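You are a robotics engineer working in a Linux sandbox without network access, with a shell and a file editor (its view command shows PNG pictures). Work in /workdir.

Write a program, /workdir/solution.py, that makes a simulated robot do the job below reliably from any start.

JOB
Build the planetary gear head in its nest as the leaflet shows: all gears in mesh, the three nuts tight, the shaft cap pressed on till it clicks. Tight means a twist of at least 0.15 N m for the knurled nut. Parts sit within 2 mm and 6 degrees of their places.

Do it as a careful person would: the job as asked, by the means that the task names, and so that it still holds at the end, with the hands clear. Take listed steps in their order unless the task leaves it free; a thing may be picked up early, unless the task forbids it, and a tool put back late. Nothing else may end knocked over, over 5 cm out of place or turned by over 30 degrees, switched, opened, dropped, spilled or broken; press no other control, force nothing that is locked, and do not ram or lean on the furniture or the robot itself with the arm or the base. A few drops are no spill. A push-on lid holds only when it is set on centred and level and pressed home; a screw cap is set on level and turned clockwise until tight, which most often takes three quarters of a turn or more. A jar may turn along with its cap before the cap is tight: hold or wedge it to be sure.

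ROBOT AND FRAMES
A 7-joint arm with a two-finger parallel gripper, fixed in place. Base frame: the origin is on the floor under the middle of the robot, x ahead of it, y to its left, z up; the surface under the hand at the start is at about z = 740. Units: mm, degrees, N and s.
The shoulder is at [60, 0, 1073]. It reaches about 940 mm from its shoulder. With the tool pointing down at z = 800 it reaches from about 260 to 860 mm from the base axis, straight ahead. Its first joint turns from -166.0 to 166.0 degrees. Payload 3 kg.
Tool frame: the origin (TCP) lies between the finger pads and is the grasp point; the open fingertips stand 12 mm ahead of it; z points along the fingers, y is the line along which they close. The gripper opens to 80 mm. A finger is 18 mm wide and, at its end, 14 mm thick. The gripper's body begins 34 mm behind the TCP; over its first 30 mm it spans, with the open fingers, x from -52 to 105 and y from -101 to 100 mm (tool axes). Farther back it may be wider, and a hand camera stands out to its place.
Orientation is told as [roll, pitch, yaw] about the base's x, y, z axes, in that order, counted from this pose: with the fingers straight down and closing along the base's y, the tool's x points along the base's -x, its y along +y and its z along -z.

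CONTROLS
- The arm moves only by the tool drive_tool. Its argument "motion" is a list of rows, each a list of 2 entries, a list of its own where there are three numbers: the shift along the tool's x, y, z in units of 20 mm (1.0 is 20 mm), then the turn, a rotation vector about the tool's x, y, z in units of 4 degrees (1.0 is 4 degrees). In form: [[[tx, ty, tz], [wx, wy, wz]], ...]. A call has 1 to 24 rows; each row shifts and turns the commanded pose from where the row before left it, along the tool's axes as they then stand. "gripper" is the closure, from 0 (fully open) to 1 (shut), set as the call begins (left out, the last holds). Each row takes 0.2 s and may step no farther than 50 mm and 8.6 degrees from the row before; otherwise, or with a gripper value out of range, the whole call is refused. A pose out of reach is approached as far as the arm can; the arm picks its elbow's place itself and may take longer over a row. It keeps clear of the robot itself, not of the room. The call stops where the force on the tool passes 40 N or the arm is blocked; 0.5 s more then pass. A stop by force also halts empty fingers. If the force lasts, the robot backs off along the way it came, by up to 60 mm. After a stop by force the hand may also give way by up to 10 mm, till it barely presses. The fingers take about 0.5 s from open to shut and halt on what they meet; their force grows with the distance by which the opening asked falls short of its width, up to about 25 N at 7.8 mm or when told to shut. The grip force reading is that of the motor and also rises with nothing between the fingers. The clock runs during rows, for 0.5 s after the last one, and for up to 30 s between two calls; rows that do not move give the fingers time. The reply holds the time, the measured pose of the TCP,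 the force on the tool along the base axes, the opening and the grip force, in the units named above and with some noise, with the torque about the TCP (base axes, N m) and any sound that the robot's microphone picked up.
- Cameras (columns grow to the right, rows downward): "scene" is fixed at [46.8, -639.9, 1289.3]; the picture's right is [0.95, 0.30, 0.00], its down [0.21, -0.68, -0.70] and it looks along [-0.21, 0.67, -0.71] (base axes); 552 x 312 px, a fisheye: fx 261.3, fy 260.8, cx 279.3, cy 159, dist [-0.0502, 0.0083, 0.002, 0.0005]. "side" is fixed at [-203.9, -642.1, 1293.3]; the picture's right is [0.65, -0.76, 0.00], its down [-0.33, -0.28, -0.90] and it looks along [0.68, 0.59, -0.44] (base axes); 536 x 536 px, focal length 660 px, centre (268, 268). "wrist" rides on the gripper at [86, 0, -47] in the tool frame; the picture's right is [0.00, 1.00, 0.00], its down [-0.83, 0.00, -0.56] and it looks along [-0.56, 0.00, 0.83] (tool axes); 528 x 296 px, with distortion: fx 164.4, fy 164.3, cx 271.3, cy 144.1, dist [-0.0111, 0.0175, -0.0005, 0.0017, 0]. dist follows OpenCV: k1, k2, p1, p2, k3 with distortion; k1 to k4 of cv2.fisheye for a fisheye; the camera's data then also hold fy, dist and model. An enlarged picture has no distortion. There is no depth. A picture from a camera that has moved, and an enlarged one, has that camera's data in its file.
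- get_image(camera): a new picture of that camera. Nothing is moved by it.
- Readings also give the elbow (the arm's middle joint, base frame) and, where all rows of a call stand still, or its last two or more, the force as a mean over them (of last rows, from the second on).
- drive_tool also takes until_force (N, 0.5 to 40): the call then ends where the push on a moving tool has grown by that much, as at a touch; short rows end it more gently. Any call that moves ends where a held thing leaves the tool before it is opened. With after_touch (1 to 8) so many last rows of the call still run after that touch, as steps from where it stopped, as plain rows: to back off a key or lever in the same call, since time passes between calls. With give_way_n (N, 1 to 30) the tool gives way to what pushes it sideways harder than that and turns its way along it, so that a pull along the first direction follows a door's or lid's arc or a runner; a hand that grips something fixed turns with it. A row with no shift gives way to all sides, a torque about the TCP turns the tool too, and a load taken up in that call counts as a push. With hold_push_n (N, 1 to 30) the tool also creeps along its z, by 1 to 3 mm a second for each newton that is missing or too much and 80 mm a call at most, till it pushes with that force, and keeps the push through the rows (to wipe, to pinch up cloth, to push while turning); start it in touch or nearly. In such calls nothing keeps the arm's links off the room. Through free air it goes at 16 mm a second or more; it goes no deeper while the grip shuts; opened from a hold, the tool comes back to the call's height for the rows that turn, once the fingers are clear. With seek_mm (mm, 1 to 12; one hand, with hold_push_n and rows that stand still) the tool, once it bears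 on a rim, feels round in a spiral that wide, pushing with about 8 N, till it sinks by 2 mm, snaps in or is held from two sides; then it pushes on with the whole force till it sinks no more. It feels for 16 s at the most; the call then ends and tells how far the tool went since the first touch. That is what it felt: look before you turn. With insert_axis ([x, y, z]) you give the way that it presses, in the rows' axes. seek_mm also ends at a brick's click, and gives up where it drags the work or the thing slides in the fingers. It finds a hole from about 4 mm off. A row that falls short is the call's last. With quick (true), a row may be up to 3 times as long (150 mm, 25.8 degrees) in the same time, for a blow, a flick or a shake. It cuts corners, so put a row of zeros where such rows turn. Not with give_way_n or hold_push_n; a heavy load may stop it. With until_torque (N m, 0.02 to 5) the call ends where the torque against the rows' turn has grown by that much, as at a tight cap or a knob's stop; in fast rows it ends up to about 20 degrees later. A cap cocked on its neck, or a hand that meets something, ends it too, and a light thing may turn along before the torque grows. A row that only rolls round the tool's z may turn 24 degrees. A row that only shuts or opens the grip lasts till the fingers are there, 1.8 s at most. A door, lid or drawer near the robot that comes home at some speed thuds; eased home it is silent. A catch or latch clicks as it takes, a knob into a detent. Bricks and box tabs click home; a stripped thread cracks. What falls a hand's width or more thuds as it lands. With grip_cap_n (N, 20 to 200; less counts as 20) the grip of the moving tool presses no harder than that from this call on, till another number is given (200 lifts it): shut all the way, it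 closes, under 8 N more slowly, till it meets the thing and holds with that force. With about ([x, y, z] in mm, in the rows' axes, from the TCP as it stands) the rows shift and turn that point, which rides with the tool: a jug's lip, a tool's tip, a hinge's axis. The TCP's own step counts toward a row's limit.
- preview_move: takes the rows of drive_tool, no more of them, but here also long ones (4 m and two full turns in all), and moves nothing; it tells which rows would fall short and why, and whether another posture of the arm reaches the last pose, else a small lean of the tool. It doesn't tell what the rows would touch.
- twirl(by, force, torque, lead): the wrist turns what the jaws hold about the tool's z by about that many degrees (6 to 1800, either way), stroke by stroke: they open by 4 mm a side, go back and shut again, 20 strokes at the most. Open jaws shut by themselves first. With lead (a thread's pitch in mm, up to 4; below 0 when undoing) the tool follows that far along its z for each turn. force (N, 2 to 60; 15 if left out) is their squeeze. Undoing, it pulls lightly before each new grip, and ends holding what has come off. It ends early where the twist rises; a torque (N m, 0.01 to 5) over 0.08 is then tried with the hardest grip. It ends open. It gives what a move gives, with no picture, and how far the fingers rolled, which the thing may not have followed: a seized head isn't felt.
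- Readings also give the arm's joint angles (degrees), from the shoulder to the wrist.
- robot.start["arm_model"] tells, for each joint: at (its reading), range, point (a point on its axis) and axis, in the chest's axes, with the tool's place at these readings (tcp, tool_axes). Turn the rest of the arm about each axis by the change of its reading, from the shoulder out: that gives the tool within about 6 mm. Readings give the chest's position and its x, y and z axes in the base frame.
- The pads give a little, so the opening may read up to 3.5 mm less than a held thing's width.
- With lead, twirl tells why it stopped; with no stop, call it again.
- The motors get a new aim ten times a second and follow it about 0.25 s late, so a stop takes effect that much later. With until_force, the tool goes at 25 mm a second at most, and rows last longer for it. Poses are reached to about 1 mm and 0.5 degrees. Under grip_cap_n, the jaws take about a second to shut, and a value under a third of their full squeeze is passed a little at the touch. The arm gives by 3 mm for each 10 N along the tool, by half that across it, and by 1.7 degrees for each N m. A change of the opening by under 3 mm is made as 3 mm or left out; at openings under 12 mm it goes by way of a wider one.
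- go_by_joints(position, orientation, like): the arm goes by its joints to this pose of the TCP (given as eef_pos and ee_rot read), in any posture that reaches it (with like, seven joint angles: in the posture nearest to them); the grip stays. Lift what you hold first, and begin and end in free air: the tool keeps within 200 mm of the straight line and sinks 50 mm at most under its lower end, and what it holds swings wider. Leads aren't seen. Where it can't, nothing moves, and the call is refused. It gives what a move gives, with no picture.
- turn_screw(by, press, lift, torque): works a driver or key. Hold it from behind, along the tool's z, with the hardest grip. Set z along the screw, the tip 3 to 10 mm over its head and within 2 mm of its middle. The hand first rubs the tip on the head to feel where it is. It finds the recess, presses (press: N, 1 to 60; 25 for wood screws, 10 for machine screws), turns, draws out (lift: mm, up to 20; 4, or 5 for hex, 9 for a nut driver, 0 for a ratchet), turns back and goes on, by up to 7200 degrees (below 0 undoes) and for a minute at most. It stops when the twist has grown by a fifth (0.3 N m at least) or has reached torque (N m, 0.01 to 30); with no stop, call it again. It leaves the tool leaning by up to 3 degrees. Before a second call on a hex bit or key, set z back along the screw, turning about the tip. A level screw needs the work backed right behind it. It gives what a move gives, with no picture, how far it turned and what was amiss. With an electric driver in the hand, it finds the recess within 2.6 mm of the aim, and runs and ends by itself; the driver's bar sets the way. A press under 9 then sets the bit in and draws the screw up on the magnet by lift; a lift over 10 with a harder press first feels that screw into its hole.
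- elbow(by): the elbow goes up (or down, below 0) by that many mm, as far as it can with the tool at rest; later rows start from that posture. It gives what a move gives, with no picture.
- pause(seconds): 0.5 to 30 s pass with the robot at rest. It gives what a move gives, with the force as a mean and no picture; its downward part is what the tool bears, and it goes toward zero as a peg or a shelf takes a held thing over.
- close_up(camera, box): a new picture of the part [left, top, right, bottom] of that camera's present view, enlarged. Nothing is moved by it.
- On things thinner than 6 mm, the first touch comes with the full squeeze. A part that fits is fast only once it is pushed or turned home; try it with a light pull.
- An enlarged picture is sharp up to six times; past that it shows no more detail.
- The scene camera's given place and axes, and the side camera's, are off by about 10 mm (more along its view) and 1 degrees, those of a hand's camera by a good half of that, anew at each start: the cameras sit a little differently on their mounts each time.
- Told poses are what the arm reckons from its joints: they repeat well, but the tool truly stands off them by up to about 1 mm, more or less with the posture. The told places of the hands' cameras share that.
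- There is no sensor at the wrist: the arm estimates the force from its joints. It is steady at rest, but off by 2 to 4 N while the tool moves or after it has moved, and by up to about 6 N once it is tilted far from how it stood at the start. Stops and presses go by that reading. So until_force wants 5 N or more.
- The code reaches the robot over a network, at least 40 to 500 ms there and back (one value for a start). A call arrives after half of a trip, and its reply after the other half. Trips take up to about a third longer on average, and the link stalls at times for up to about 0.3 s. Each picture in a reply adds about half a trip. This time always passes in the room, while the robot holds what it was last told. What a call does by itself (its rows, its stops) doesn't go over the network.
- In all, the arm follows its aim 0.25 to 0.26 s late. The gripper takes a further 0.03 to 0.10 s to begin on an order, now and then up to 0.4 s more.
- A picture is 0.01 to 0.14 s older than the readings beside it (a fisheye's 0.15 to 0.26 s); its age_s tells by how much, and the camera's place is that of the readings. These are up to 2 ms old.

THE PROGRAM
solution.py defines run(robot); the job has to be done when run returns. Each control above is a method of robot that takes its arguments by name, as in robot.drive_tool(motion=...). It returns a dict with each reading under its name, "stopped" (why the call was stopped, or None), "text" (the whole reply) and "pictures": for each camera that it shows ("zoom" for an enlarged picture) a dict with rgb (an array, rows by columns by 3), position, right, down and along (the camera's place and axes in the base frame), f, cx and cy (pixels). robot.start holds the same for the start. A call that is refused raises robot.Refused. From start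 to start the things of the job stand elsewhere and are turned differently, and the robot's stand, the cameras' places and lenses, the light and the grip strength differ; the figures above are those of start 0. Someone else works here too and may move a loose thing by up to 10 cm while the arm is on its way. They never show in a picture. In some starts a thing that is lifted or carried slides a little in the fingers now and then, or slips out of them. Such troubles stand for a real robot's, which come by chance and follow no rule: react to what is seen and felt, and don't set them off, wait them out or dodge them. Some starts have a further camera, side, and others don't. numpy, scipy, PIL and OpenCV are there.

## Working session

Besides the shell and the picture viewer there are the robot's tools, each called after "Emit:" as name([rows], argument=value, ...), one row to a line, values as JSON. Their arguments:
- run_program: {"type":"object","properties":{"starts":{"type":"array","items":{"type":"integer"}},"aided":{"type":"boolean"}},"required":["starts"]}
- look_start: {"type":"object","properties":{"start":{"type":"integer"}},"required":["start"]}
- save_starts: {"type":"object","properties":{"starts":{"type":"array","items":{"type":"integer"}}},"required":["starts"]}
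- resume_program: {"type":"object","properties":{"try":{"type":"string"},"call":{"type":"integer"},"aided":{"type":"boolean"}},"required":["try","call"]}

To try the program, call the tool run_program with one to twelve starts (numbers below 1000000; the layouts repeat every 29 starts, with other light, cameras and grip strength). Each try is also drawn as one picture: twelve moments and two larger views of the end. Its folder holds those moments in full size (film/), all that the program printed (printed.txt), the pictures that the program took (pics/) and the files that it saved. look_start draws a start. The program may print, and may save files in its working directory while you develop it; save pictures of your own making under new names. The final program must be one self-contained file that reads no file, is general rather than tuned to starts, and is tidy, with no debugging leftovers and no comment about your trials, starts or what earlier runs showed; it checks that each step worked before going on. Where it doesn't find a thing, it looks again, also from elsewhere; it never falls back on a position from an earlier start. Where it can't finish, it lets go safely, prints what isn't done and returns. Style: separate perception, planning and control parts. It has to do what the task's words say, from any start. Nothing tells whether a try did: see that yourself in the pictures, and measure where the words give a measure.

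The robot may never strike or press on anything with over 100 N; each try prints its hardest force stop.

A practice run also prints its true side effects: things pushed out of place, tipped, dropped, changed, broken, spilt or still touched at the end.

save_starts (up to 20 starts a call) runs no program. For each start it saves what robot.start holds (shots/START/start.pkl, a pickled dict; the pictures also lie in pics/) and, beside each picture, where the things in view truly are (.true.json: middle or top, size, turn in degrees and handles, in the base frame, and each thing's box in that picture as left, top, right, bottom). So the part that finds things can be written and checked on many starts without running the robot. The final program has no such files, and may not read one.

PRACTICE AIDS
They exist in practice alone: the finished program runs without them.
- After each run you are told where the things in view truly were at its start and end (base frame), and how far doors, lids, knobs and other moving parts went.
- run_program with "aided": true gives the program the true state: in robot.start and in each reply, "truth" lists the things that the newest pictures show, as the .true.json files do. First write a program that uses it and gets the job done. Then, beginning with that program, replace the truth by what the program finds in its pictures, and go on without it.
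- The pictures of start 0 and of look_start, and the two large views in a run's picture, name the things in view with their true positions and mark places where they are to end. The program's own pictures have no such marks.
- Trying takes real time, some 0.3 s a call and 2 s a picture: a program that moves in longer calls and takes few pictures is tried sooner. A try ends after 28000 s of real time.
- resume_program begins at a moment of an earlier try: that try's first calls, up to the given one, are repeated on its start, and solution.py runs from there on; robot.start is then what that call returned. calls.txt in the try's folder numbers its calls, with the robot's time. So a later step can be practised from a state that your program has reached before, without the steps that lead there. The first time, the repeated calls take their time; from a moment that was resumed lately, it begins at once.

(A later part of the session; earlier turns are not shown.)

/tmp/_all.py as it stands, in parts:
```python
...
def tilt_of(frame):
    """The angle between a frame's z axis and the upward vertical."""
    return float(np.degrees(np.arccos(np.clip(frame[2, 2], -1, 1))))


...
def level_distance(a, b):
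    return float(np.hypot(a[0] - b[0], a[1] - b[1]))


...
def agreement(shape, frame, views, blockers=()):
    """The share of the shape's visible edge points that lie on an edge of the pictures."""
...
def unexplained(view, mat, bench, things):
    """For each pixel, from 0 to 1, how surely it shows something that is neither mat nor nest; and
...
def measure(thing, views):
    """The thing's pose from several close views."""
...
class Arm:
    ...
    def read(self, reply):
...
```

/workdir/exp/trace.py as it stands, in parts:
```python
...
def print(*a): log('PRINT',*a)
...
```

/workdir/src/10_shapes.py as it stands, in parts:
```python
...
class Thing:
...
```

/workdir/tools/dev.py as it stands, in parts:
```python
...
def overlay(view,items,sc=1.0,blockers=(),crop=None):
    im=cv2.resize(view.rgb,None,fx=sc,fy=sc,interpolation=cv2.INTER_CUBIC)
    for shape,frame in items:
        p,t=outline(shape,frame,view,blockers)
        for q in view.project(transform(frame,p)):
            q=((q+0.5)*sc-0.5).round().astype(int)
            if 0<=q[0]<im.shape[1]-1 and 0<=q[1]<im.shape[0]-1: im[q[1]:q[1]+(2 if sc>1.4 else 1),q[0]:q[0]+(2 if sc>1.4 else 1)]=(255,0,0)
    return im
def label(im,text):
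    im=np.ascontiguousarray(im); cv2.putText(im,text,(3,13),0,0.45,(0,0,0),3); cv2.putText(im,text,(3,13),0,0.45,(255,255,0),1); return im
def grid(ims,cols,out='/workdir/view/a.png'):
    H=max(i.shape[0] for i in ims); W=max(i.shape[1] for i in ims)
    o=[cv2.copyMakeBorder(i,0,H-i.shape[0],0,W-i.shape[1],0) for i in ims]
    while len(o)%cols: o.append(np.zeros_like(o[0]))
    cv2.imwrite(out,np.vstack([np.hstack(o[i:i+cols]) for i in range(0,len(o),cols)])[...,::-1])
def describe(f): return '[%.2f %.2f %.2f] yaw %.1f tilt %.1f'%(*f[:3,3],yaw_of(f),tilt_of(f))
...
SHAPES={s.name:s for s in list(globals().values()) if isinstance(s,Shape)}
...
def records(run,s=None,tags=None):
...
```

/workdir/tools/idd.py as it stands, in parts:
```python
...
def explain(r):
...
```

```bash
cd /workdir; cat src/45_grasp.py src/50_arm.py
```

```text
# ======================================================================================
# Planning: grasps, seats and places to set a part down
# ======================================================================================

@dataclass(eq=False)
class Hold:
    """How the fingers take a shape. Heights count from its foot."""
    width: float
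    tips: float           # the height of the fingertips
    pinch: float          # the height of the middle of the band that they pinch
    places: list          # the hand's heading, and its offset from the shape's axis along that heading
    gap: float = 10.0     # the fingers open by so much more to take it
    slack: float = 8.0    # and by so much more to let it go
    floor: float = 0.0    # the fingers must stay above this
    aside: float = 0.0    # how far from its axis they pinch it
    along: tuple = (0,)   # when it lies, they may pinch it so much farther along its axis
    spread: float = 0.0   # their opening when they press on it
    top: float = None     # where they press on it, if not on its highest point


def every(step, first=0, offsets=(0.0,)):
    return list(product(range(first, 360, step), offsets))


PLANET_HOLD = Hold(24, 5, 8.5, every(12, first=6), slack=3)
HOLDS = {
    OUTPUT_FLANGE: Hold(6, 50, 58, every(120, 0, [STUD_CIRCLE]) + every(120, 60, [-STUD_CIRCLE]),
                        gap=18, slack=14, aside=STUD_CIRCLE, spread=24, top=17.6),
    INPUT_FLANGE: Hold(40, 9.5, 13, every(15), floor=8, spread=24),
    TALL_RING: Hold(76, 20, 25, every(60), gap=4, slack=4, spread=62),
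    SHORT_RING: Hold(76, 6, 12, every(60), gap=4, slack=4, spread=62),
    OUTPUT_CARRIER: Hold(55, 41, 49.8, every(12, offsets=(-2, 2)), top=52.3),
    STAGE_CARRIER: Hold(55, 8, 15, every(12), top=17.6),
    STEEL_PLANET: PLANET_HOLD,
    NYLON_PLANET: PLANET_HOLD,
    BEARING: Hold(32, 3.5, 6.5, every(15, offsets=(-2, 2)), spread=15),
    PINION: Hold(11.6, 23, 28, every(15), gap=12, along=(0, 11)),
    NUT: Hold(20, 8, 11.5, every(15)),
    CAP: Hold(17, 3, 7.5, every(15)),
}
LEANS = (0, 8, 14, 18, 22, 26, 30, 38, -10, -18, -26, -34, -42, -47, -52, -57, -62)
BODY_CLEARANCE = 6.0


@dataclass(eq=False)
class Grip:
    """A way to take a thing: `place` as in its hold, and the lean of the fingers."""
    place: tuple
    lean: float = 0.0

    def tool_for(self, thing):
        hold, (heading, offset), frame = HOLDS[thing.shape], self.place, thing.frame
        if lies_tilted(frame):
            heading += bearing_of(frame[:3, 2])
            roll = wrap(bearing_of(frame[2, :2]), 120) if thing.shape.radius > STUD_CIRCLE else 0.0
            pinch = transform(frame, hold.aside * direction(bearing_of(frame[2, :2]) - roll) + (hold.pinch + offset) * UP)
            tool = pose(pinch, rotation(-roll * frame[:3, 2]) @ tool_pose(pinch, heading, self.lean)[:3, :3])
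        else:
            heading += yaw_of(frame)
            tool = tool_pose(transform(frame, hold.pinch * UP) + offset * direction(heading), heading, self.lean)
        tool = shifted(tool, (hold.pinch - hold.tips - FINGERTIP) * tool[:3, 2])
        floor = thing.floor + 1.5 + hold.floor * (tilt_of(frame) < 10)
        lacking = max(0.0, floor - transform(tool, finger_points(hold.width))[:, 2].min())
        return shifted(tool, lacking * UP + min(lacking, 4.0) * tool[:3, 2] * [1, 1, 0])


@dataclass(eq=False)
class Load:
    """A part in the hand; `grasp` is its pose in the tool frame."""
    shape: Shape
    grasp: np.ndarray

    def at(self, tool):
        return Thing(self.shape, tool @ self.grasp)

    def tool_for(self, frame):
        return frame @ inverse(self.grasp)


def load_of(thing, tool):
    return Load(thing.shape, inverse(tool) @ thing.frame)


def body_height(tool):
    return transform(tool, BODY_POINTS)[:, 2].min()


def posture_cost(tool, bench, obstacles, opening):
    """How awkward a pose is for the arm and how near it brings the hand to things; None if it will not do."""
    if not reachable(tool) or body_height(tool) < bench.table + BODY_CLEARANCE:
        return None
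    gap = obstacles.gap(swept_points(tool, hand_points(opening)))
    if gap < 2.5:
        return None
    return max(0.0, 10 - gap) + wrist_turn(tool) / 45 + max(0.0, stretch_of(tool) - WRIST_EASY) / 2


def rank_grips(thing, leans, bench):
    """The grips with these leans that the hand can get to, as (cost, grip), cheapest first."""
    hold, obstacles = HOLDS[thing.shape], bench.obstacles(without=thing)
    itself, ranked = Obstacles([thing]), []
    places = every(180, offsets=hold.along) if lies_tilted(thing.frame) else hold.places
    for place, lean in product(places, leans):
        tool = Grip(place, lean).tool_for(thing)
        cost = posture_cost(tool, bench, obstacles, hold.width + hold.gap)
        if cost is not None and itself.gap(transform(tool, BODY_POINTS)) > 4:
            ranked.append((cost + abs(lean) / 6, Grip(place, lean)))
    return sorted(ranked, key=lambda option: option[0])


def release_height(tool, opening, obstacles, margin=1.2):
    """How far above that pose the hand has to stop so as not to touch anything."""
    return max(0.0, -obstacles.headroom(swept_points(tool, hand_points(opening)), margin))


def best_seat(load, seats, obstacles):
    """Of the poses in which the part may sit, the one that the hand gets to best, as (cost, pose); or None."""
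    hold, options = HOLDS[load.shape], []
    for seat in seats:
        tool = load.tool_for(seat)
        if reachable(tool) and wrist_turn(tool) < ROLL_SPAN - 20:
            heights = [release_height(tool, hold.width + hold.slack, obstacles, margin) for margin in (1.2, 3.0)]
            options.append((heights[0] + 0.3 * heights[1] + wrist_turn(tool) / 60, seat))
    return min(options, key=lambda option: option[0], default=None)


def plan_straight_grip(thing, seats, bench):
    """The grip from straight above that suits both the thing's place and its seat; or None."""
    if tilt_of(thing.frame) > 10:
        return None
    obstacles, options, known = bench.obstacles(without=thing), [], {}
    for cost, grip in rank_grips(thing, [0], bench)[:30]:
        kind = grip.place if thing.shape.period else grip.place[1]
        if kind not in known:
            known[kind] = best_seat(load_of(thing, grip.tool_for(thing)), seats, obstacles)
        if known[kind]:
            options.append((cost + known[kind][0], grip))
    return min(options, key=lambda option: option[0], default=(0, None))[1]


def set_down_pose(load, tilt, heading, spot):
    """The tool pose at that heading that stands the load on the spot, tilted along the heading."""
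    axis = TOOL_DOWN @ load.grasp[:3, 2]
    turned = np.degrees(np.arctan2(axis[0], axis[2]))
    tool = tool_pose(spot, heading, turned - np.copysign(tilt, turned))
    wanted = rotation(np.copysign(tilt, turned) * direction(heading + 90)) @ UP
    tool = pose(spot, rotation(np.degrees(np.cross(load.at(tool).frame[:3, 2], wanted))) @ tool[:3, :3])
    thing = load.at(tool)
    return shifted(tool, spot - [*thing.middle[:2], thing.floor])


def best_release(load):
    """The tilt at which the load is best let go on a table, so that it falls as nearly upright as can be.
    Gives (cost, tilt), or None."""
    shape, options = load.shape, []
    for tilt in range(0, 130, 4):
        rests = {shape.falls_to(tilt + error) for error in (-6, 6)}
        tool = set_down_pose(load, tilt, 0.0, np.zeros(3))
        fingers = transform(tool, finger_points(HOLDS[shape].width))
        if len(rests) == 1 and body_height(tool) > BODY_CLEARANCE and fingers[:, 2].min() > -3:
            options.append((min(rests) + abs(tilt - min(rests)) / 2 + lean_of(tool) / 12, tilt))
    return min(options, default=None)


def plan_moving_grip(thing, bench):
    """A grip with which the thing can be set down elsewhere, more upright if it lies. Gives (cost, grip), or None."""
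    options, releases, tilt = [], {}, tilt_of(thing.frame)
    for cost, grip in rank_grips(thing, LEANS, bench):
        kind = (grip.place if lies_tilted(thing.frame) else None, grip.lean)
        if kind not in releases:
            releases[kind] = best_release(load_of(thing, grip.tool_for(thing)))
        if releases[kind] and thing.shape.falls_to(releases[kind][1]) < max(1, tilt - 15):
            options.append((cost + releases[kind][0], grip))
    return min(options, key=lambda option: option[0], default=None)


def free_spots(shape, near, bench):
    """Places on the mat, in easy reach and with room round them, the best first."""
    spots = plan_grid(bench.nest, np.arange(-150, 200, 20.0), np.arange(-500, 501, 20.0)).reshape(-1, 3)
    spots = spots[np.abs(np.linalg.norm((spots - SHOULDER)[:, :2], axis=1) - 510) < 130]
    room = [np.linalg.norm((spots - thing.middle)[:, :2], axis=1) - thing.shape.radius - thing.shape.height / 3
            for thing in bench.fixed + bench.loose]
    room += [[block.gap(spot[None]) - 50 for spot in spots] for block in bench.blocks]
    merit = np.minimum(np.min(room, axis=0) - shape.radius, 60) - np.linalg.norm(spots - near, axis=1) / 20
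    return spots[np.argsort(-merit)]


def plan_set_down(load, start, bench):
    """The tool pose that stands the load on a free place of the mat."""
    hold, obstacles = HOLDS[load.shape], bench.obstacles()
    _, tilt = best_release(load) or (0, 0)
    for spot in free_spots(load.shape, start[:3, 3], bench)[:200:4]:
        options = []
        for heading in azimuth_of(spot) + np.arange(-105, 196, 15):
            tool = set_down_pose(load, tilt, heading, spot)
            cost = posture_cost(tool, bench, obstacles, hold.width + hold.gap)
            if cost is not None:
                options.append((cost + abs(split_pose(tool)[0] - split_pose(start)[0]) / 90, tool))
        if options and min(cost for cost, _ in options) < 8:
            return min(options, key=lambda option: option[0])[1]
    raise Trouble("there is no free place to set the part down")


def plan_press(point, opening, heading, obstacles):
    """The pose in which the fingertips lie on that point with the hand clear of all else."""
    options = []
    for turn, offset in product(range(0, 360, 10), (0.0, -2.0, 2.0)):
        tool = tool_pose(point + FINGERTIP * UP + offset * direction(heading + turn), heading + turn)
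        if reachable(tool) and wrist_turn(tool) < ROLL_SPAN - 20:
            heights = [release_height(raised(tool, 1.5), opening, obstacles, margin) for margin in (1.2, 3.0)]
            options.append((3 * heights[0] + 0.3 * heights[1] + abs(wrap(turn)) / 120 + abs(offset) / 4, tool))
    return min(options, key=lambda option: option[0])[1]


def overhangs_nest(thing, bench):
    """Whether a loose thing reaches into the room that the gear head needs."""
    points = np.concatenate(thing.circles()).reshape(-1, 3) - bench.base[:3, 3]
    return bool(np.any((np.hypot(points[:, 0], points[:, 1]) < NEST_RADIUS + 6) & (points[:, 2] > -1)))


# ======================================================================================
# Planning: the steps of the leaflet
# ======================================================================================

@dataclass(eq=False)
class Step:
    """One part to build in. Heights count from the foot of the output flange, or from the part's seat."""
    shape: Shape
    height: float        # of its seat
    entry: float         # it first meets the gear head so far above its seat
    rest: float = 0.0    # it stops so far above its seat until it is pressed or turned home
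    wiggle: float = 3.0  # it may be turned by so much either way to find its way in
    place: int = 0       # which of three pins or studs it goes on


STEPS = [
    Step(OUTPUT_FLANGE, 0.0, 6.0, wiggle=1.5),
    Step(BEARING, 11.0, 7.0, rest=5.5, wiggle=0),
    Step(OUTPUT_CARRIER, -25.0, 46.0, wiggle=0),
    Step(TALL_RING, 8.0, 64.5, wiggle=1.5),
    *(Step(STEEL_PLANET, 27.3, 11.7, wiggle=8, place=pin) for pin in range(3)),
    Step(STAGE_CARRIER, 27.3, 12.0, wiggle=14),
    Step(SHORT_RING, 39.0, 33.5, wiggle=1.5),
    *(Step(NYLON_PLANET, 44.9, 13.1, wiggle=8, place=pin) for pin in range(3)),
    Step(PINION, 44.8, 12.1, wiggle=16),
    Step(INPUT_FLANGE, 58.0, 34.0, wiggle=1.5),
    *(Step(NUT, 66.0, 6.5, rest=5.0, wiggle=0, place=stud) for stud in range(3)),
    Step(BEARING, 69.0, 23.0, rest=5.5, wiggle=0),
    Step(CAP, 80.9, 11.4, rest=11.4, wiggle=0),
]


def seats_of(step, base, pins):
    """All poses in which the step's part is rightly seated; `pins` is the pose of the top carrier's pins."""
    shape, place = step.shape, np.zeros(3)
    if shape in (STEEL_PLANET, NYLON_PLANET):
        pins = inverse(base) @ pins
        angle = wrap(yaw_of(pins), 120) + 120 * step.place
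        place = (pins[:3, 3] + PIN_CIRCLE * direction(angle)) * [1, 1, 0]
        yaws = angle * (1 - RING_TEETH / PLANET_TEETH) + np.arange(0, 360, shape.period)
    elif shape in (OUTPUT_CARRIER, STAGE_CARRIER):
        yaws = [stud + turn for stud in (0, 120, 240) for turn in (0, -4, 4, -8, 8)]
    else:
        place = STUD_CIRCLE * direction(120 * step.place) if shape is NUT else place
        yaws = range(0, 360, shape.period or 5)
    return [base @ upright(place + step.height * UP, yaw) for yaw in yaws]


# ======================================================================================
# Control: the arm and its hand
# ======================================================================================

ROW_SHIFT, ROW_TURN, ROWS_PER_CALL = 20.0, 4.0, 24
FULL_OPENING = 80.0
WIDTH_GIVE = 3.5
GIVE_PER_NEWTON = 0.3


class Arm:
    """Drives the hand. `tool` is its measured pose, `goal` the pose that it was last told."""

    def __init__(self, robot, bench):
        self.robot, self.bench = robot, bench
        self.load = None
        self.clicked = False
        self.read(robot.start)
        self.goal = self.tool

    def read(self, reply):
        axes = Rotation.from_euler("xyz", reply["ee_rot"], degrees=True).as_matrix() @ TOOL_DOWN
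        self.tool = pose(reply["eef_pos"], axes)
        self.opening = reply["grip_width"]
        self.force = np.array(reply.get("mean force", reply["force"]))
        self.joints = np.array(reply["joint angles"])
        self.stopped = reply["stopped"]
        self.text = reply["text"]
        self.clicked |= any(row.startswith("heard") and ("snap" in row or "click" in row)
                            for row in self.text.splitlines())
        if self.load and not self.grips(self.load.shape):
            name, self.load, self.goal = self.load.shape.name, None, self.tool
            raise Dropped(f"the {name} slipped out of the fingers")

    def grips(self, shape):
        """Whether the opening is that of the fingers shut on this shape."""
        return -WIDTH_GIVE - 1.5 < self.opening - HOLDS[shape].width < 3 and "left the tool" not in self.text

    def rows_for(self, poses):
        rows = []
        for target in poses:
            step = inverse(self.goal) @ target
            rows.append([(step[:3, 3] / ROW_SHIFT).tolist(), (rotation_vector(step[:3, :3]) / ROW_TURN).tolist()])
            self.goal = target
        return rows

    def drive(self, poses, **options):
        """Goes through the poses, a row for each. Tells whether it got to the end."""
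        for first in range(0, len(poses), ROWS_PER_CALL):
            self.read(self.robot.drive_tool(motion=self.rows_for(poses[first:first + ROWS_PER_CALL]), **options))
            miss = inverse(self.goal) @ self.tool
            astray = np.linalg.norm(miss[:3, 3]) > 12 or tilt_of(miss) > 3 or abs(yaw_of(miss)) > 3
            if self.stopped or astray:
                self.goal = self.tool
                return False
        return True

    def follow(self, poses):
        """Goes through free air and comes to rest. Tells whether it got there."""
        end = poses[-1]
        for _ in range(2):
            if not self.drive(poses + [end]):
                return False
            miss = inverse(end) @ self.tool
            if np.linalg.norm(miss[:3, 3]) < 2.0 and np.linalg.norm(rotation_vector(miss[:3, :3])) < 0.7:
                break
            self.goal = self.tool
            poses = line(self.goal, end, 5.0)
        return True

    def rise(self, height, step=6.0):
        self.drive(line(self.goal, raised(self.goal, height), step))

    def lift_elbow(self):
        """The elbow drifts sideways in long sweeps, which costs reach; this brings it back up."""
        if abs(self.joints[2]) > 25:
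            self.read(self.robot.elbow(by=200))
            self.goal = self.tool

    def unfold(self, tool):
        """Goes to a pose that points straight down, in the usual posture."""
        azimuth = azimuth_of(tool[:3, 3])
        self.read(self.robot.go_by_joints(position=tool[:3, 3].tolist(), orientation=[0, 0, heading_of(tool)],
                                          like=[azimuth, -30, 0, 145, 0, 65, azimuth - heading_of(tool)]))
        self.goal = self.tool

    def travel(self, target):
        """Goes up, across everything on the bench, and down to the target."""
        points = hand_points(round(self.opening))
        if self.load:
            points = np.concatenate([points, *np.concatenate(self.load.at(np.eye(4)).circles())])
        for _ in range(2):
            across, down = plan_way(self.goal, target, points, self.bench)
            arrived = self.drive(across)
            if arrived or "out of reach" in self.text:
                self.lift_elbow()
            if arrived and self.follow(down):
                return
        raise Trouble(f"the arm did not get where it should ({self.stopped})")

    def settle(self, target, tip=(0, 0, 0), tolerance=0.3):
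        """Brings a point of the tool onto its place. The joints stick, so that tiny corrections do
        nothing: the hand goes a little away and comes back, until it has landed well."""
        self.follow(line(self.goal, target, 4.0))
        for attempt in range(7):
            error = transform(self.tool, tip) - transform(target, tip)
            if np.hypot(*error[:2]) < tolerance + 0.03 * attempt and abs(error[2]) < 1.0:
                return
            if attempt:
                self.goal = shifted(self.goal, 0.5 * (self.tool[:3, 3] - self.goal[:3, 3]))
            away = shifted(target, [2.5, 2.5, 3.0])
            self.drive(line(self.goal, away, 10) + [away] + line(away, target, 1.7) + [target])

    def feel(self, depth, force=6.0, step=1.5):
        """Sinks slowly by that much at the most. Tells whether it met something on the way."""
        start = self.goal
        if self.drive(line(start, raised(start, -depth), step), until_force=force):
            return False
        self.goal = raised(start, self.tool[2, 3] - start[2, 3])
        return True

    def press(self, force, poses):
        """Pushes along the fingers while it goes through the poses; the hand has to be in touch already."""
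        rows, end = self.rows_for(poses), self.goal
        self.read(self.robot.drive_tool(motion=rows, hold_push_n=force))
        depth = (self.tool[:3, 3] - end[:3, 3]) @ end[:3, 2] + GIVE_PER_NEWTON * max(self.force[2], 0)
        self.goal = self.tool if self.stopped else shifted(end, depth * end[:3, 2])

    def work_in(self, radius, wiggle, force):
        """Pushes the load down while it goes round in small circles and turns to and fro."""
        pivot, poses = pose(self.load.at(self.goal).position), []
        for share in np.linspace(0, 1, ROWS_PER_CALL - 2):
            aside = radius * min(1.0, 5 * share, 5 * (1 - share)) * direction(720 * share)
            poses.append(pivot @ upright(aside, wiggle * np.sin(2 * np.pi * share)) @ inverse(pivot) @ self.goal)
        self.press(force, poses + poses[-1:] * 2)

    def twirl(self, **options):
        self.load = None
        self.read(self.robot.twirl(**options))
        self.goal = self.tool

    def open_to(self, opening):
        self.load = None
        if abs(opening - self.opening) > 1:
            self.drive([self.goal], gripper=float(np.clip(1 - opening / FULL_OPENING, 0, 1)))

    def shut(self):
        self.drive([self.goal], gripper=1.0)
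```

```bash
cd /workdir; cat exp/trace.py exp/harness.py; cat tools/dev.py tools/idd.py tools/sm.sh tools/lg.sh tools/ed.py tools/build.py tools/sheet.py
```

```text
import sys as _sys, functools as _ft
_G=globals(); _ctx={}; _rec=[]
def _d(x):
    if isinstance(x,Thing): return x.shape.name+' '+describe(x.frame)
    if isinstance(x,Shape): return x.name
    if isinstance(x,Step): return '%s/%d'%(x.shape.name,x.place)
    if isinstance(x,Grip): return 'grip%s lean %d'%(tuple(round(float(p),1) for p in x.place),x.lean)
    if isinstance(x,np.ndarray) and x.shape==(4,4): return describe(x)
    if isinstance(x,(tuple,list)): return '('+', '.join(_d(y) for y in x[:4])+')' if len(x)<5 else '[%d]'%len(x)
    if isinstance(x,(float,np.floating)): return '%.2f'%x
    if isinstance(x,View): return 'view'
    if callable(x): return 'fn'
    return str(x)[:60]
def _wrap(owner,name,pre=False,post=None):
    fn=owner[name] if isinstance(owner,dict) else getattr(owner,name)
    @_ft.wraps(fn)
    def w(*a,**k):
        args=a if isinstance(owner,dict) else a[1:]
        if pre: log('>',name,*[_d(x) for x in args])
        try: r=fn(*a,**k)
        except Trouble as e:
            if pre: log('!',name,e)
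            raise
        if post: post(r,*a)
        return r
    if isinstance(owner,dict): owner[name]=w
    else: setattr(owner,name,w)
def _pack(v): return (cv2.imencode('.png',v.rgb)[1].tobytes(),dict(position=v.told[:3,3],right=v.told[:3,0],down=v.told[:3,1],along=v.told[:3,2],f=v.focal[0],fy=v.focal[1],cx=v.centre[0]+.5,cy=v.centre[1]+.5,dist=v.lens),v.tool,v.opening,_ctx['camera'].mount.copy())
def _keep(tag,views,*extra):
    b=_ctx['bench']; T=lambda L:[(t.shape.name,t.frame) for t in L]
    with open('rec.pkl','ab') as f: pickle.dump((tag,_shots[0],[_pack(v) for v in views],extra,dict(table=b.table,nest=b.nest,fixed=T(b.fixed),loose=T(b.loose),wanted=[s.name for s in b.wanted],blocks=[(k.normals,k.offsets) for k in b.blocks],mat=_ctx['scout'].mat)),f)
def _rel(f): return describe(inverse(_ctx['bench'].base)@f)
def _p_identify(r,v,mat,b,patch):
    who=_sys._getframe(2).f_code.co_name; log('  identify',who,patch.mean(0)[:2],'->',_d(r))
    if who!='scan' or r is None or _ctx.get('late'): shot('id '+who,v,[(r.shape,r.frame)] if r else [])
    _keep('identify',[v],patch,r and (r.shape.name,r.frame))
def _p_measure(r,t,vs): log('  measure',_d(r[0]),'moved',(r[0].position-t.position),'score %.2f'%r[1]); shot('measure',vs[-1],[(t.shape,r[0].frame)]); _keep('measure',vs,t.shape.name,t.frame)
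def _p_held(r,sh,f,v):
    g0,g1=inverse(v.tool)@f,inverse(v.tool)@r[0]; log('  held',sh.name,g1[:3,3],'change',g1[:3,3]-g0[:3,3],rotation_vector(g1[:3,:3]@g0[:3,:3].T),'score %.2f'%r[1],'phase %.1f'%tooth_phase(v,r[0]) if sh.period==24 else ''); shot('held',v,[(sh,r[0])]); _keep('held',[v],sh.name,f)
def _p_seated(r,sh,seat,v,hi,bl): log('  seated',sh.name,describe(inverse(seat)@r[0]),'score %.2f'%r[1]); shot('seated',v,[(sh,r[0])],bl); _keep('seated',[v],sh.name,seat,hi)
def _p_pins(r,p,n,v,bl): log('  pins',n,_rel(r)); _keep('pins',[v],p,n)
def _p_cal(r,vs,n,m): log('  cal',r[0],describe(r[1]),['%.2f'%agreement(NEST,r[1],[v]) for v in vs],[(inverse(r[1])@refine(NEST,r[1],[v],[1,1,1,0,0,1]))[:3,3].round(1).tolist() for v in vs]); _keep('cal',vs,n)
def _p_refine(r,sh,f,vs,*a):
    if _sys._getframe(2).f_code.co_name=='pick':
        g0,g1=inverse(vs[0].tool)@f,inverse(vs[0].tool)@r; log('  shut',g1[:3,3],'change',g1[:3,3]-g0[:3,3],rotation_vector(g1[:3,:3]@g0[:3,:3].T),'score %.2f'%agreement(sh,r,vs),'phase %.1f'%tooth_phase(vs[0],r) if sh.period==24 else ''); shot('shut',vs[0],[(sh,r)]); _keep('shut',vs,sh.name,f)
_wrap(_G,'identify',post=_p_identify); _wrap(_G,'measure',post=_p_measure); _wrap(_G,'fit_held',post=_p_held); _wrap(_G,'fit_seated',post=_p_seated); _wrap(_G,'fit_pins',post=_p_pins); _wrap(_G,'calibrate',post=_p_cal); _wrap(_G,'refine',post=_p_refine)
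_wrap(_G,'new_patches',post=lambda r,v,*a:(log('  patches',len(r)),shot('scan',v),_keep('scan',[v])))
_wrap(_G,'find_leaflet',post=lambda r,v,m,n:log('  leaflet',r and (describe(inverse(n)@r[0]),r[1])))
_wrap(_G,'vanished',post=lambda r,*a:r and log('  vanished',_d(r)))
_wrap(Handler,'plan_grip',post=lambda r,s,t,seats:log('  plan',_d(r),'heading %.0f'%heading_of(r[0].tool_for(t))))
for _n in ('pick','set_down'): _wrap(Handler,_n,pre=True)
for _n in ('survey','touch_nest','look_closely'): _wrap(Scout,_n,pre=True)
for _n in ('insert','recover','screw_on'): _wrap(Builder,_n,pre=True)
_wrap(Builder,'press_home',pre=True,post=lambda r,*a:log('  pressed',r))
def _p_low(r,a,*x):
    if _ctx['bench'].nest is not None: log('     tips %.1f'%(a.tool[2,3]-12-_ctx['bench'].base[2,3]),'load '+_rel(a.load.at(a.tool).frame) if a.load else '')
_wrap(Arm,'feel',post=_p_low); _wrap(Arm,'press',post=_p_low)
_inst=Builder.install
def _install(s,step):
    _ctx['late']=True; log('==== STEP',_d(step),'call',s.arm.robot.n,'real %.0f'%(time.time()-_t0))
    if STEPS.index(step)>=STOP_AT: raise Trouble('stop')
    return _inst(s,step)
Builder.install=_install
_si=Scout.__init__
def _sinit(s,arm,camera,bench): _si(s,arm,camera,bench); _ctx.update(scout=s,camera=camera,bench=bench)
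Scout.__init__=_sinit
_print=print
def print(*a): log('PRINT',*a)
STOP_AT=99; _run=run; _t0=time.time()
def run(robot):
    try: _run(Spy(robot))
    except Exception: log(traceback.format_exc())
    log('END real %.0f cpu %.0f'%(time.time()-_t0,time.process_time()))
import pickle, base64, zlib, time, traceback, json
np.set_printoptions(precision=2,suppress=True,linewidth=200)
STATE=None; CALL0=0
_out=None
def log(*a):
    global _out
    if _out is None: _out=open('out.txt','w')
    _out.write(' '.join(str(x) for x in a)+'\n'); _out.flush()
def describe(f): return '[%.2f %.2f %.2f] yaw %.1f tilt %.1f'%(*f[:3,3],yaw_of(f),tilt_of(f))
class Spy:
    def __init__(s,robot): s._r=robot; s.n=CALL0; s.start=robot.start; s.Refused=robot.Refused
    def __getattr__(s,name):
        fn=getattr(s._r,name)
        def call(**kw):
            r=fn(**kw); s.n+=1; s.last=r
            if 'eef_pos' in r:
                k={a:b for a,b in kw.items() if a!='motion'}
                extra=[l for l in r['text'].split('\n') if l.split(':')[0] not in ('t','eef_pos','ee_rot','force','mean force','wrist_torque','grip_width','grip_force','joint angles','elbow','chest position','chest axes','stops so far') and not l.startswith('joints allow')]
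                extra=[l.replace('the force on the tool changed by as much as was asked; the call ended there','TOUCH')[:230] for l in extra]
                log(('   #' if k or extra else '    .')+('%d %s n%d %s t%.0f %s %s F%s w%.1f g%.0f J3=%.0f J7=%.0f '%(s.n,name[:5],len(kw.get('motion',[])),' '.join('%s=%.3g'%(a[:5],b) if np.isscalar(b) else a for a,b in k.items()),r['t'],r['eef_pos'],r['ee_rot'],[round(x) for x in r.get('mean force',r['force'])],r['grip_width'],r['grip_force'],r['joint angles'][2],r['joint angles'][6])).replace(',','')+' | '.join(extra))
            return r
        return call
def overlay(view,items,sc=1.0,blockers=()):
    im=cv2.resize(view.rgb,None,fx=sc,fy=sc,interpolation=cv2.INTER_CUBIC)
    for shape,frame in items:
        p,t=outline(shape,frame,view,blockers)
        for q in (view.project(transform(frame,p)) if len(p) else []):
            q=((q+0.5)*sc-0.5).round().astype(int)
            if 0<=q[0]<im.shape[1]-1 and 0<=q[1]<im.shape[0]-1: im[q[1]:q[1]+1,q[0]:q[0]+2]=(255,0,0)
    return im
_shots=[0]
def shot(name,view,items=(),blockers=()):
    im=overlay(view,items,1.0,blockers); _shots[0]+=1; text='%d %s'%(_shots[0],name)
    cv2.putText(im,text,(3,13),0,0.45,(0,0,0),3); cv2.putText(im,text,(3,13),0,0.45,(255,255,0),1)
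    cv2.imwrite('s%03d.jpg'%_shots[0],im[...,::-1],[1,93]); log('  shot',text)
import glob, json, pickle, os, sys, time
src=''.join(open(f).read() for f in sorted(glob.glob('/workdir/src/*.py')))
open('/tmp/_all.py','w').write(src)
exec(compile(src,'/tmp/_all.py','exec'))
np.set_printoptions(precision=2,suppress=True,linewidth=170)
def old_view(e,mount=np.zeros(6)):
    return View(e[1],pose(e[2],e[3]),e[5] if len(e)>5 else 80,mount)
def overlay(view,items,sc=1.0,blockers=(),crop=None):
    im=cv2.resize(view.rgb,None,fx=sc,fy=sc,interpolation=cv2.INTER_CUBIC)
    for shape,frame in items:
        p,t=outline(shape,frame,view,blockers)
        for q in view.project(transform(frame,p)):
            q=((q+0.5)*sc-0.5).round().astype(int)
            if 0<=q[0]<im.shape[1]-1 and 0<=q[1]<im.shape[0]-1: im[q[1]:q[1]+(2 if sc>1.4 else 1),q[0]:q[0]+(2 if sc>1.4 else 1)]=(255,0,0)
    return im
def label(im,text):
    im=np.ascontiguousarray(im); cv2.putText(im,text,(3,13),0,0.45,(0,0,0),3); cv2.putText(im,text,(3,13),0,0.45,(255,255,0),1); return im
def grid(ims,cols,out='/workdir/view/a.png'):
    H=max(i.shape[0] for i in ims); W=max(i.shape[1] for i in ims)
    o=[cv2.copyMakeBorder(i,0,H-i.shape[0],0,W-i.shape[1],0) for i in ims]
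    while len(o)%cols: o.append(np.zeros_like(o[0]))
    cv2.imwrite(out,np.vstack([np.hstack(o[i:i+cols]) for i in range(0,len(o),cols)])[...,::-1])
def describe(f): return '[%.2f %.2f %.2f] yaw %.1f tilt %.1f'%(*f[:3,3],yaw_of(f),tilt_of(f))
def load(run,s):
    state,rec=pickle.load(open('/workdir/runs/%03d_start%d/rec.pkl'%(run,s),'rb'))
    mount=state['mount'] if state else np.zeros(6)
    return state,[(tag,View(dict(rgb=rgb,**p),tool,op,mount),extra) for tag,rgb,p,tool,op,extra in rec]

SHAPES={s.name:s for s in list(globals().values()) if isinstance(s,Shape)}
class Rec: pass
def records(run,s=None,tags=None):
    d=glob.glob('/workdir/runs/%03d_start%s'%(run,'*' if s is None else s))[0]
    with open(d+'/rec.pkl','rb') as f:
        while True:
            try: tag,shot,views,extra,b=pickle.load(f)
            except EOFError: return
            if tags and tag not in tags: continue
            r=Rec(); r.tag,r.shot,r.extra,r.mat,r.dir=tag,shot,extra,b['mat'],d
            r.views=[View(dict(rgb=cv2.imdecode(np.frombuffer(v[0],np.uint8),1),**v[1]),v[2],v[3],v[4]) for v in views]; r.mount=views[0][4]
            T=lambda L:[Thing(SHAPES[n],f) for n,f in L]
            blocks=[]
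            for n,o in b['blocks']:
                k=Block.__new__(Block); k.normals,k.offsets=n,o; blocks.append(k)
            r.bench=Bench(b['table'],b['nest'],blocks,T(b['fixed']),T(b['loose']),[SHAPES[n] for n in b['wanted']])
            yield r
def cropped(view,items,pts,sc=3,blockers=()):
    im=overlay(view,items,sc,blockers); q=view.project(pts)*sc
    lo=np.maximum(q.min(0),0).astype(int); hi=q.max(0).astype(int)
    return im[lo[1]:hi[1],lo[0]:hi[0]]
exec(open('/workdir/tools/dev.py').read())
def explain(r):
    v=r.views[0]; bench,mat=r.bench,r.mat; patch=r.extra[0]
    g=globals(); ol,oc=g['likeness'],g['colour_of']; rows=[]
    def lk(thing,view,own,hidden):
        s=ol(thing,view,own,hidden); strange,h=unexplained(view,mat,bench,bench.fixed+bench.loose)
        rows.append((s,thing,agreement(thing.shape,thing.frame,[view]),oc(thing,view,mat,strange,h))); return s
    g['likeness']=lk
    try: res=identify(v,mat,bench,patch)
    finally: g['likeness']=ol
    for s,t,a,c in sorted(rows,key=lambda x:-x[0])[:4]: print('   %.2f'%s,t.shape.name,describe(t.frame),'agree %.2f'%a,c)
    return res
if __name__=='__main__':
    ims=[]
    for a in sys.argv[1:]:
        run,s,shots=a.split(':'); shots=[int(x) for x in shots.split(',')]
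        for r in records(int(run),int(s),('identify',)):
            if r.shot in shots:
                shots.remove(r.shot); print(a,r.shot,r.extra[0].mean(0)); t=explain(r); print('  ->',t and t.shape.name)
                ims.append(label(overlay(r.views[0],[(t.shape,t.frame)] if t else []),str(r.shot)))
    grid(ims,2)
#!/bin/bash
for d in $(ls -d $(printf "/workdir/runs/%03d_*" $1) | sort -V); do echo "## ${d##*/}: $(grep -c '^==== STEP' $d/out.txt) steps; $(grep '^END' $d/out.txt)"; grep -E '^(PRINT|====|Trace|[A-Za-z]*Error)|passed its limit' $d/out.txt | awk '/^====/{s=$3" "$4" "$5; next} /passed its limit/{match($0,/limit at [0-9]+/); print "   ["s"] "$1" "substr($0,RSTART,RLENGTH); next} {sub(/^PRINT /,""); sub(/; trying again/,""); print "   ["s"] "substr($0,1,110)}' | uniq -c | sed 's/^ *1 //'; done
#!/bin/bash
# lg.sh RUN START 'from regex' nlines [all]
f=$(printf "/workdir/runs/%03d_start%s/out.txt" $1 $2)
if [ -n "$5" ]; then cat $f; else grep -v '^    \.' $f; fi | grep -v -E '^  shot' | sed -E 's/stopped in row ([0-9]+): the force on the tool changed by as much as was asked.*/TOUCH r\1/; s/ J3=-?[0-9] / /; s/ tilt 0.0//; s/\(the readings.*//' | grep -A$(( $4 - 1 )) -m1 -E "$3" | cut -c1-190
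def sub(p,a,b):
    p='/workdir/src/'+p if '/' not in p else p
    s=open(p).read(); assert s.count(a)==1,(p,a[:70],s.count(a)); open(p,'w').write(s.replace(a,b))
def between(p,a,b,new):
    p='/workdir/src/'+p if '/' not in p else p
    s=open(p).read(); assert s.count(a)==1,(p,a,s.count(a)); i=s.index(a); j=s.index(b,i) if b else len(s); open(p,'w').write(s[:i]+new+s[j:])
import sys, glob, base64, pickle, zlib
src=''.join(open(f).read() for f in sorted(glob.glob('/workdir/src/*.py')))
args=sys.argv[1:]
if args:
    src+='\n\n'+open('/workdir/exp/harness.py').read()
    for a in args:
        if a.endswith('.pkl'): src+='\nSTATE=%r\n'%base64.b64encode(zlib.compress(open(a,'rb').read()))
        elif a.endswith('.py'): src+='\n\n'+open(a).read()
        else: src+='\n'+a+'\n'
open('/workdir/solution.py','w').write(src); compile(src,'solution.py','exec'); print('built',len(src.splitlines()),'lines')
import sys,glob,cv2,numpy as np
run=glob.glob('/workdir/runs/%03d_*'%int(sys.argv[1]))[0]
ids=[]
for a in sys.argv[2:]:
    if '-' in a: x,y=a.split('-'); ids+=range(int(x),int(y)+1)
    else: ids.append(int(a))
import os
fs=[f for f in (run+'/s%03d.jpg'%i for i in ids) if os.path.exists(f)] if ids else sorted(glob.glob(run+'/s[0-9]*.jpg'))
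ims=[cv2.imread(f) for f in fs]; cols=3 if len(ims)>4 else 2
H=max(i.shape[0] for i in ims); W=max(i.shape[1] for i in ims)
o=[cv2.copyMakeBorder(i,0,H-i.shape[0],0,W-i.shape[1],0) for i in ims]
while len(o)%cols: o.append(np.zeros_like(o[0]))
cv2.imwrite('/workdir/view/a.png',np.vstack([np.hstack(o[i:i+cols]) for i in range(0,len(o),cols)])); print(len(ims))
```

```bash
cd /workdir; grep -n -E 'measure|PRINT|> pick|STEP' runs/029_start17/out.txt | tail -30 | cut -c1-200; python3 - <<'E'
exec(open('/workdir/tools/dev.py').read())
ims=[]
for r in records(29,17,('measure',)):
    if r.extra[0].startswith('steel'):
        t=Thing(SHAPES[r.extra[0]],r.extra[1]); m,s=measure(t,r.views)
        print(r.shot,describe(t.frame),describe(m.frame),[round(agreement(t.shape,m.frame,[v]),2) for v in r.views],[round(agreement(t.shape,t.frame,[v]),2) for v in r.views])
        if len(ims)<4:
            for v in r.views: ims.append(label(overlay(v,[(t.shape,m.frame)]),str(r.shot)))
grid(ims,2)
E
```

```text
107:==== STEP bearing/0 call 95 real 262
117:> pick bearing [389.22 361.90 740.70] yaw -0.0 tilt 0.0 view grip(90.0, -2.0) lean 0
121:  measure bearing [389.27 361.91 740.82] yaw 0.0 tilt 0.0 moved [0.05 0.01 0.12] score 0.64
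122:  shot 10 measure
163:==== STEP output carrier/0 call 132 real 340
172:> pick output carrier [639.14 92.09 740.70] yaw 101.9 tilt 0.0 view grip(300.0, -2.0) lean 0
175:  measure output carrier [639.11 92.12 740.53] yaw 101.9 tilt 0.0 moved [-0.03  0.03 -0.17] score 0.66
176:  shot 15 measure
208:==== STEP tall ring gear/0 call 163 real 398
216:> pick tall ring gear [506.17 403.76 740.70] yaw 23.3 tilt 0.0 view grip(60.0, 0.0) lean 0
219:  measure tall ring gear [505.66 403.54 739.85] yaw 23.2 tilt 0.0 moved [-0.51 -0.22 -0.85] score 0.54
220:  shot 20 measure
251:==== STEP steel planet gear/0 call 193 real 470
260:> pick steel planet gear [619.27 199.12 740.70] yaw 5.6 tilt 0.0 view grip(354.0, 0.0) lean 0
263:  measure steel planet gear [617.96 198.03 740.38] yaw 5.6 tilt 0.0 moved [-1.31 -1.1  -0.32] score 0.12
264:  shot 25 measure
266:PRINT the steel planet gear is not where it was just now; trying again
280:> pick steel planet gear [619.30 199.14 740.70] yaw 5.2 tilt 0.0 view grip(354.0, 0.0) lean 0
283:  measure steel planet gear [619.28 199.11 740.91] yaw 5.2 tilt 0.0 moved [-0.01 -0.02  0.21] score 0.09
284:  shot 27 measure
286:PRINT the steel planet gear is not where it was just now; trying again
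300:> pick steel planet gear [619.39 199.08 740.70] yaw 5.4 tilt 0.0 view grip(354.0, 0.0) lean 0
303:  measure steel planet gear [618.58 197.62 740.89] yaw 5.4 tilt 0.0 moved [-0.81 -1.46  0.19] score 0.11
304:  shot 29 measure
306:PRINT the steel planet gear is not where it was just now; trying again
320:> pick steel planet gear [619.38 199.11 740.70] yaw 5.5 tilt 0.0 view grip(354.0, 0.0) lean 0
323:  measure steel planet gear [618.51 196.90 740.99] yaw 5.5 tilt 0.0 moved [-0.86 -2.21  0.29] score 0.11
324:  shot 31 measure
326:PRINT the steel planet gear is not where it was just now; trying again
332:PRINT Stopped: the steel planet gear did not go in. Not built in: steel planet gear, steel planet gear, steel planet gear, stage carrier, short ring gear, nylon planet gear, nylon planet gear, nyl
25 [619.27 199.12 740.70] yaw 5.6 tilt 0.0 [617.96 198.03 740.38] yaw 5.6 tilt 0.0 [0.17, 0.12] [0.59, 0.02]
27 [619.30 199.14 740.70] yaw 5.2 tilt 0.0 [619.28 199.11 740.91] yaw 5.2 tilt 0.0 [0.55, 0.09] [0.53, 0.12]
29 [619.39 199.08 740.70] yaw 5.4 tilt 0.0 [618.58 197.62 740.89] yaw 5.4 tilt 0.0 [0.14, 0.11] [0.53, 0.12]
31 [619.38 199.11 740.70] yaw 5.5 tilt 0.0 [618.51 196.90 740.99] yaw 5.5 tilt 0.0 [0.13, 0.11] [0.56, 0.04]
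```

View /workdir/view/a.png

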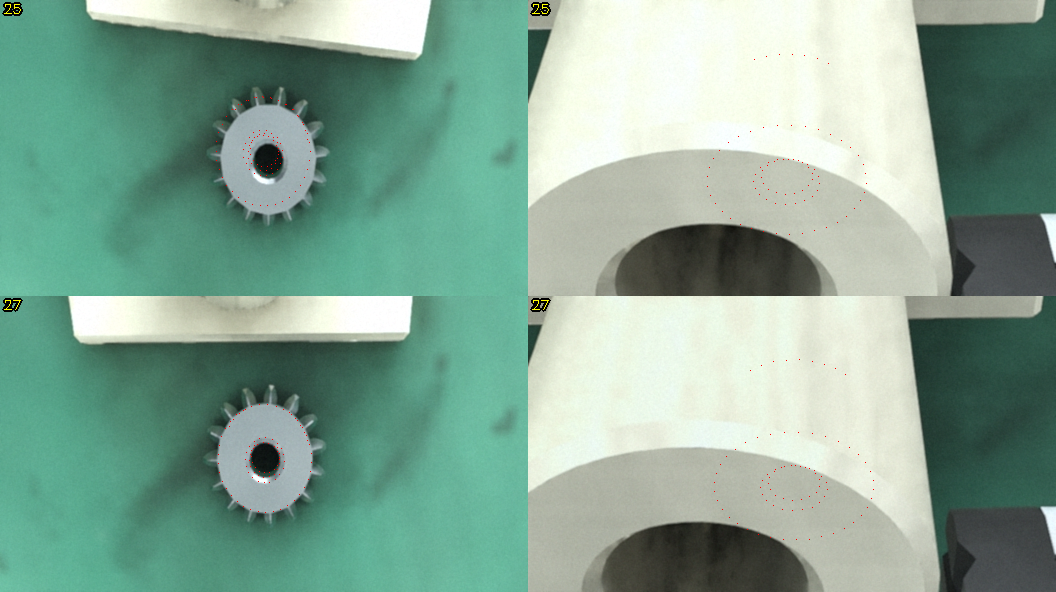

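```bash
cd /workdir; grep -n -E 'identify.*stage' runs/029_start13/out.txt runs/029_start21/out.txt | cut -c1-200; grep -n -A1 -E 'identify look' runs/029_start4/out.txt | cut -c1-200 | head -20; python3 - <<'E'
exec(open('/workdir/tools/idd.py').read().split("if __name__")[0])
ims=[]
for s in (13,21):
  for r in records(29,s,('identify',)):
    if r.extra[1] and r.extra[1][0].startswith('stage') and tilt_of(r.extra[1][1])>90:
        print(s,r.shot); t=explain(r); ims.append(label(overlay(r.views[0],[(t.shape,t.frame)] if t else []),str(r.shot))); break
n=0
for r in records(29,4,('identify',)):
    if r.extra[1] is None and level_distance(r.extra[0].mean(0),r.bench.nest[:3,3])<130 and n<2:
        n+=1; print(4,r.shot,r.extra[0].mean(0)); t=explain(r); 
        strange,hidden=unexplained(r.views[0],r.mat,r.bench,r.bench.fixed+r.bench.loose)
        ims.append(label(r.views[0].rgb.copy(),str(r.shot))); ims.append((np.dstack([strange,strange,hidden])*255).astype(np.uint8))
grid(ims,2)
E
```

```text
runs/029_start13/out.txt:53:  identify scan [ 507.51 -283.51] -> stage carrier [511.86 -284.41 769.20] yaw 158.0 tilt 180.0
runs/029_start21/out.txt:31:  identify scan [668.94 121.64] -> stage carrier [643.66 75.54 740.00] yaw 76.4 tilt 0.0
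runs/029_start21/out.txt:439:  identify look_closely [640.4   77.06] -> stage carrier [643.21 75.38 770.00] yaw 114.0 tilt 180.0
98:  identify look_closely [385.02 357.1 ] -> None
99-  shot 9 id look_closely
--
113:  identify look_closely [381.7  342.83] -> None
114-  shot 12 id look_closely
--
130:  identify look_closely [381.82 342.93] -> None
131-  shot 15 id look_closely
--
147:  identify look_closely [381.55 343.2 ] -> None
148-  shot 18 id look_closely
--
164:  identify look_closely [285.03 478.41] -> output flange [291.60 469.30 740.50] yaw 3.1 tilt 0.0
165-  shot 21 id look_closely
--
224:  identify look_closely [388.89 341.79] -> input pinion [402.30 349.70 786.34] yaw 27.7 tilt 97.0
225-  shot 27 id look_closely
13 3
   0.70 stage carrier [511.86 -284.41 769.20] yaw 158.0 tilt 180.0 agree 0.72 golden
   0.70 stage carrier [511.95 -284.44 740.00] yaw 91.7 tilt 0.0 agree 0.72 golden
   0.29 stage carrier [506.52 -280.89 746.08] yaw -124.4 tilt 33.2 agree 0.30 golden
21 48
   0.75 stage carrier [643.21 75.38 770.00] yaw 114.0 tilt 180.0 agree 0.77 golden
   0.72 stage carrier [643.16 75.32 740.80] yaw 76.3 tilt 0.0 agree 0.75 golden
   0.22 stage carrier [638.28 76.64 746.75] yaw 172.5 tilt 33.3 agree 0.23 golden
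4 6 [391.11 308.81 740.  ]
   0.22 steel planet gear [357.39 294.93 740.00] yaw -0.0 tilt 0.0 agree 0.27 shiny
   0.22 nylon planet gear [357.39 294.93 740.00] yaw -0.0 tilt 0.0 agree 0.27 shiny
   0.17 steel planet gear [363.42 288.79 751.50] yaw 121.0 tilt 90.9 agree 0.31 shiny
   0.17 nylon planet gear [363.42 288.79 751.50] yaw 121.0 tilt 90.9 agree 0.31 shiny
4 8 [382.12 349.19 740.  ]
   0.39 output carrier [385.15 337.73 740.00] yaw 82.9 tilt 0.0 agree 0.40 golden
   0.23 output carrier [386.43 356.37 803.90] yaw 173.5 tilt 180.0 agree 0.27 golden
   0.18 output carrier [390.52 392.89 745.82] yaw 151.0 tilt 65.5 agree 0.23 golden
   0.12 bearing [374.11 336.09 755.95] yaw -121.6 tilt 89.9 agree 0.19 shiny
```

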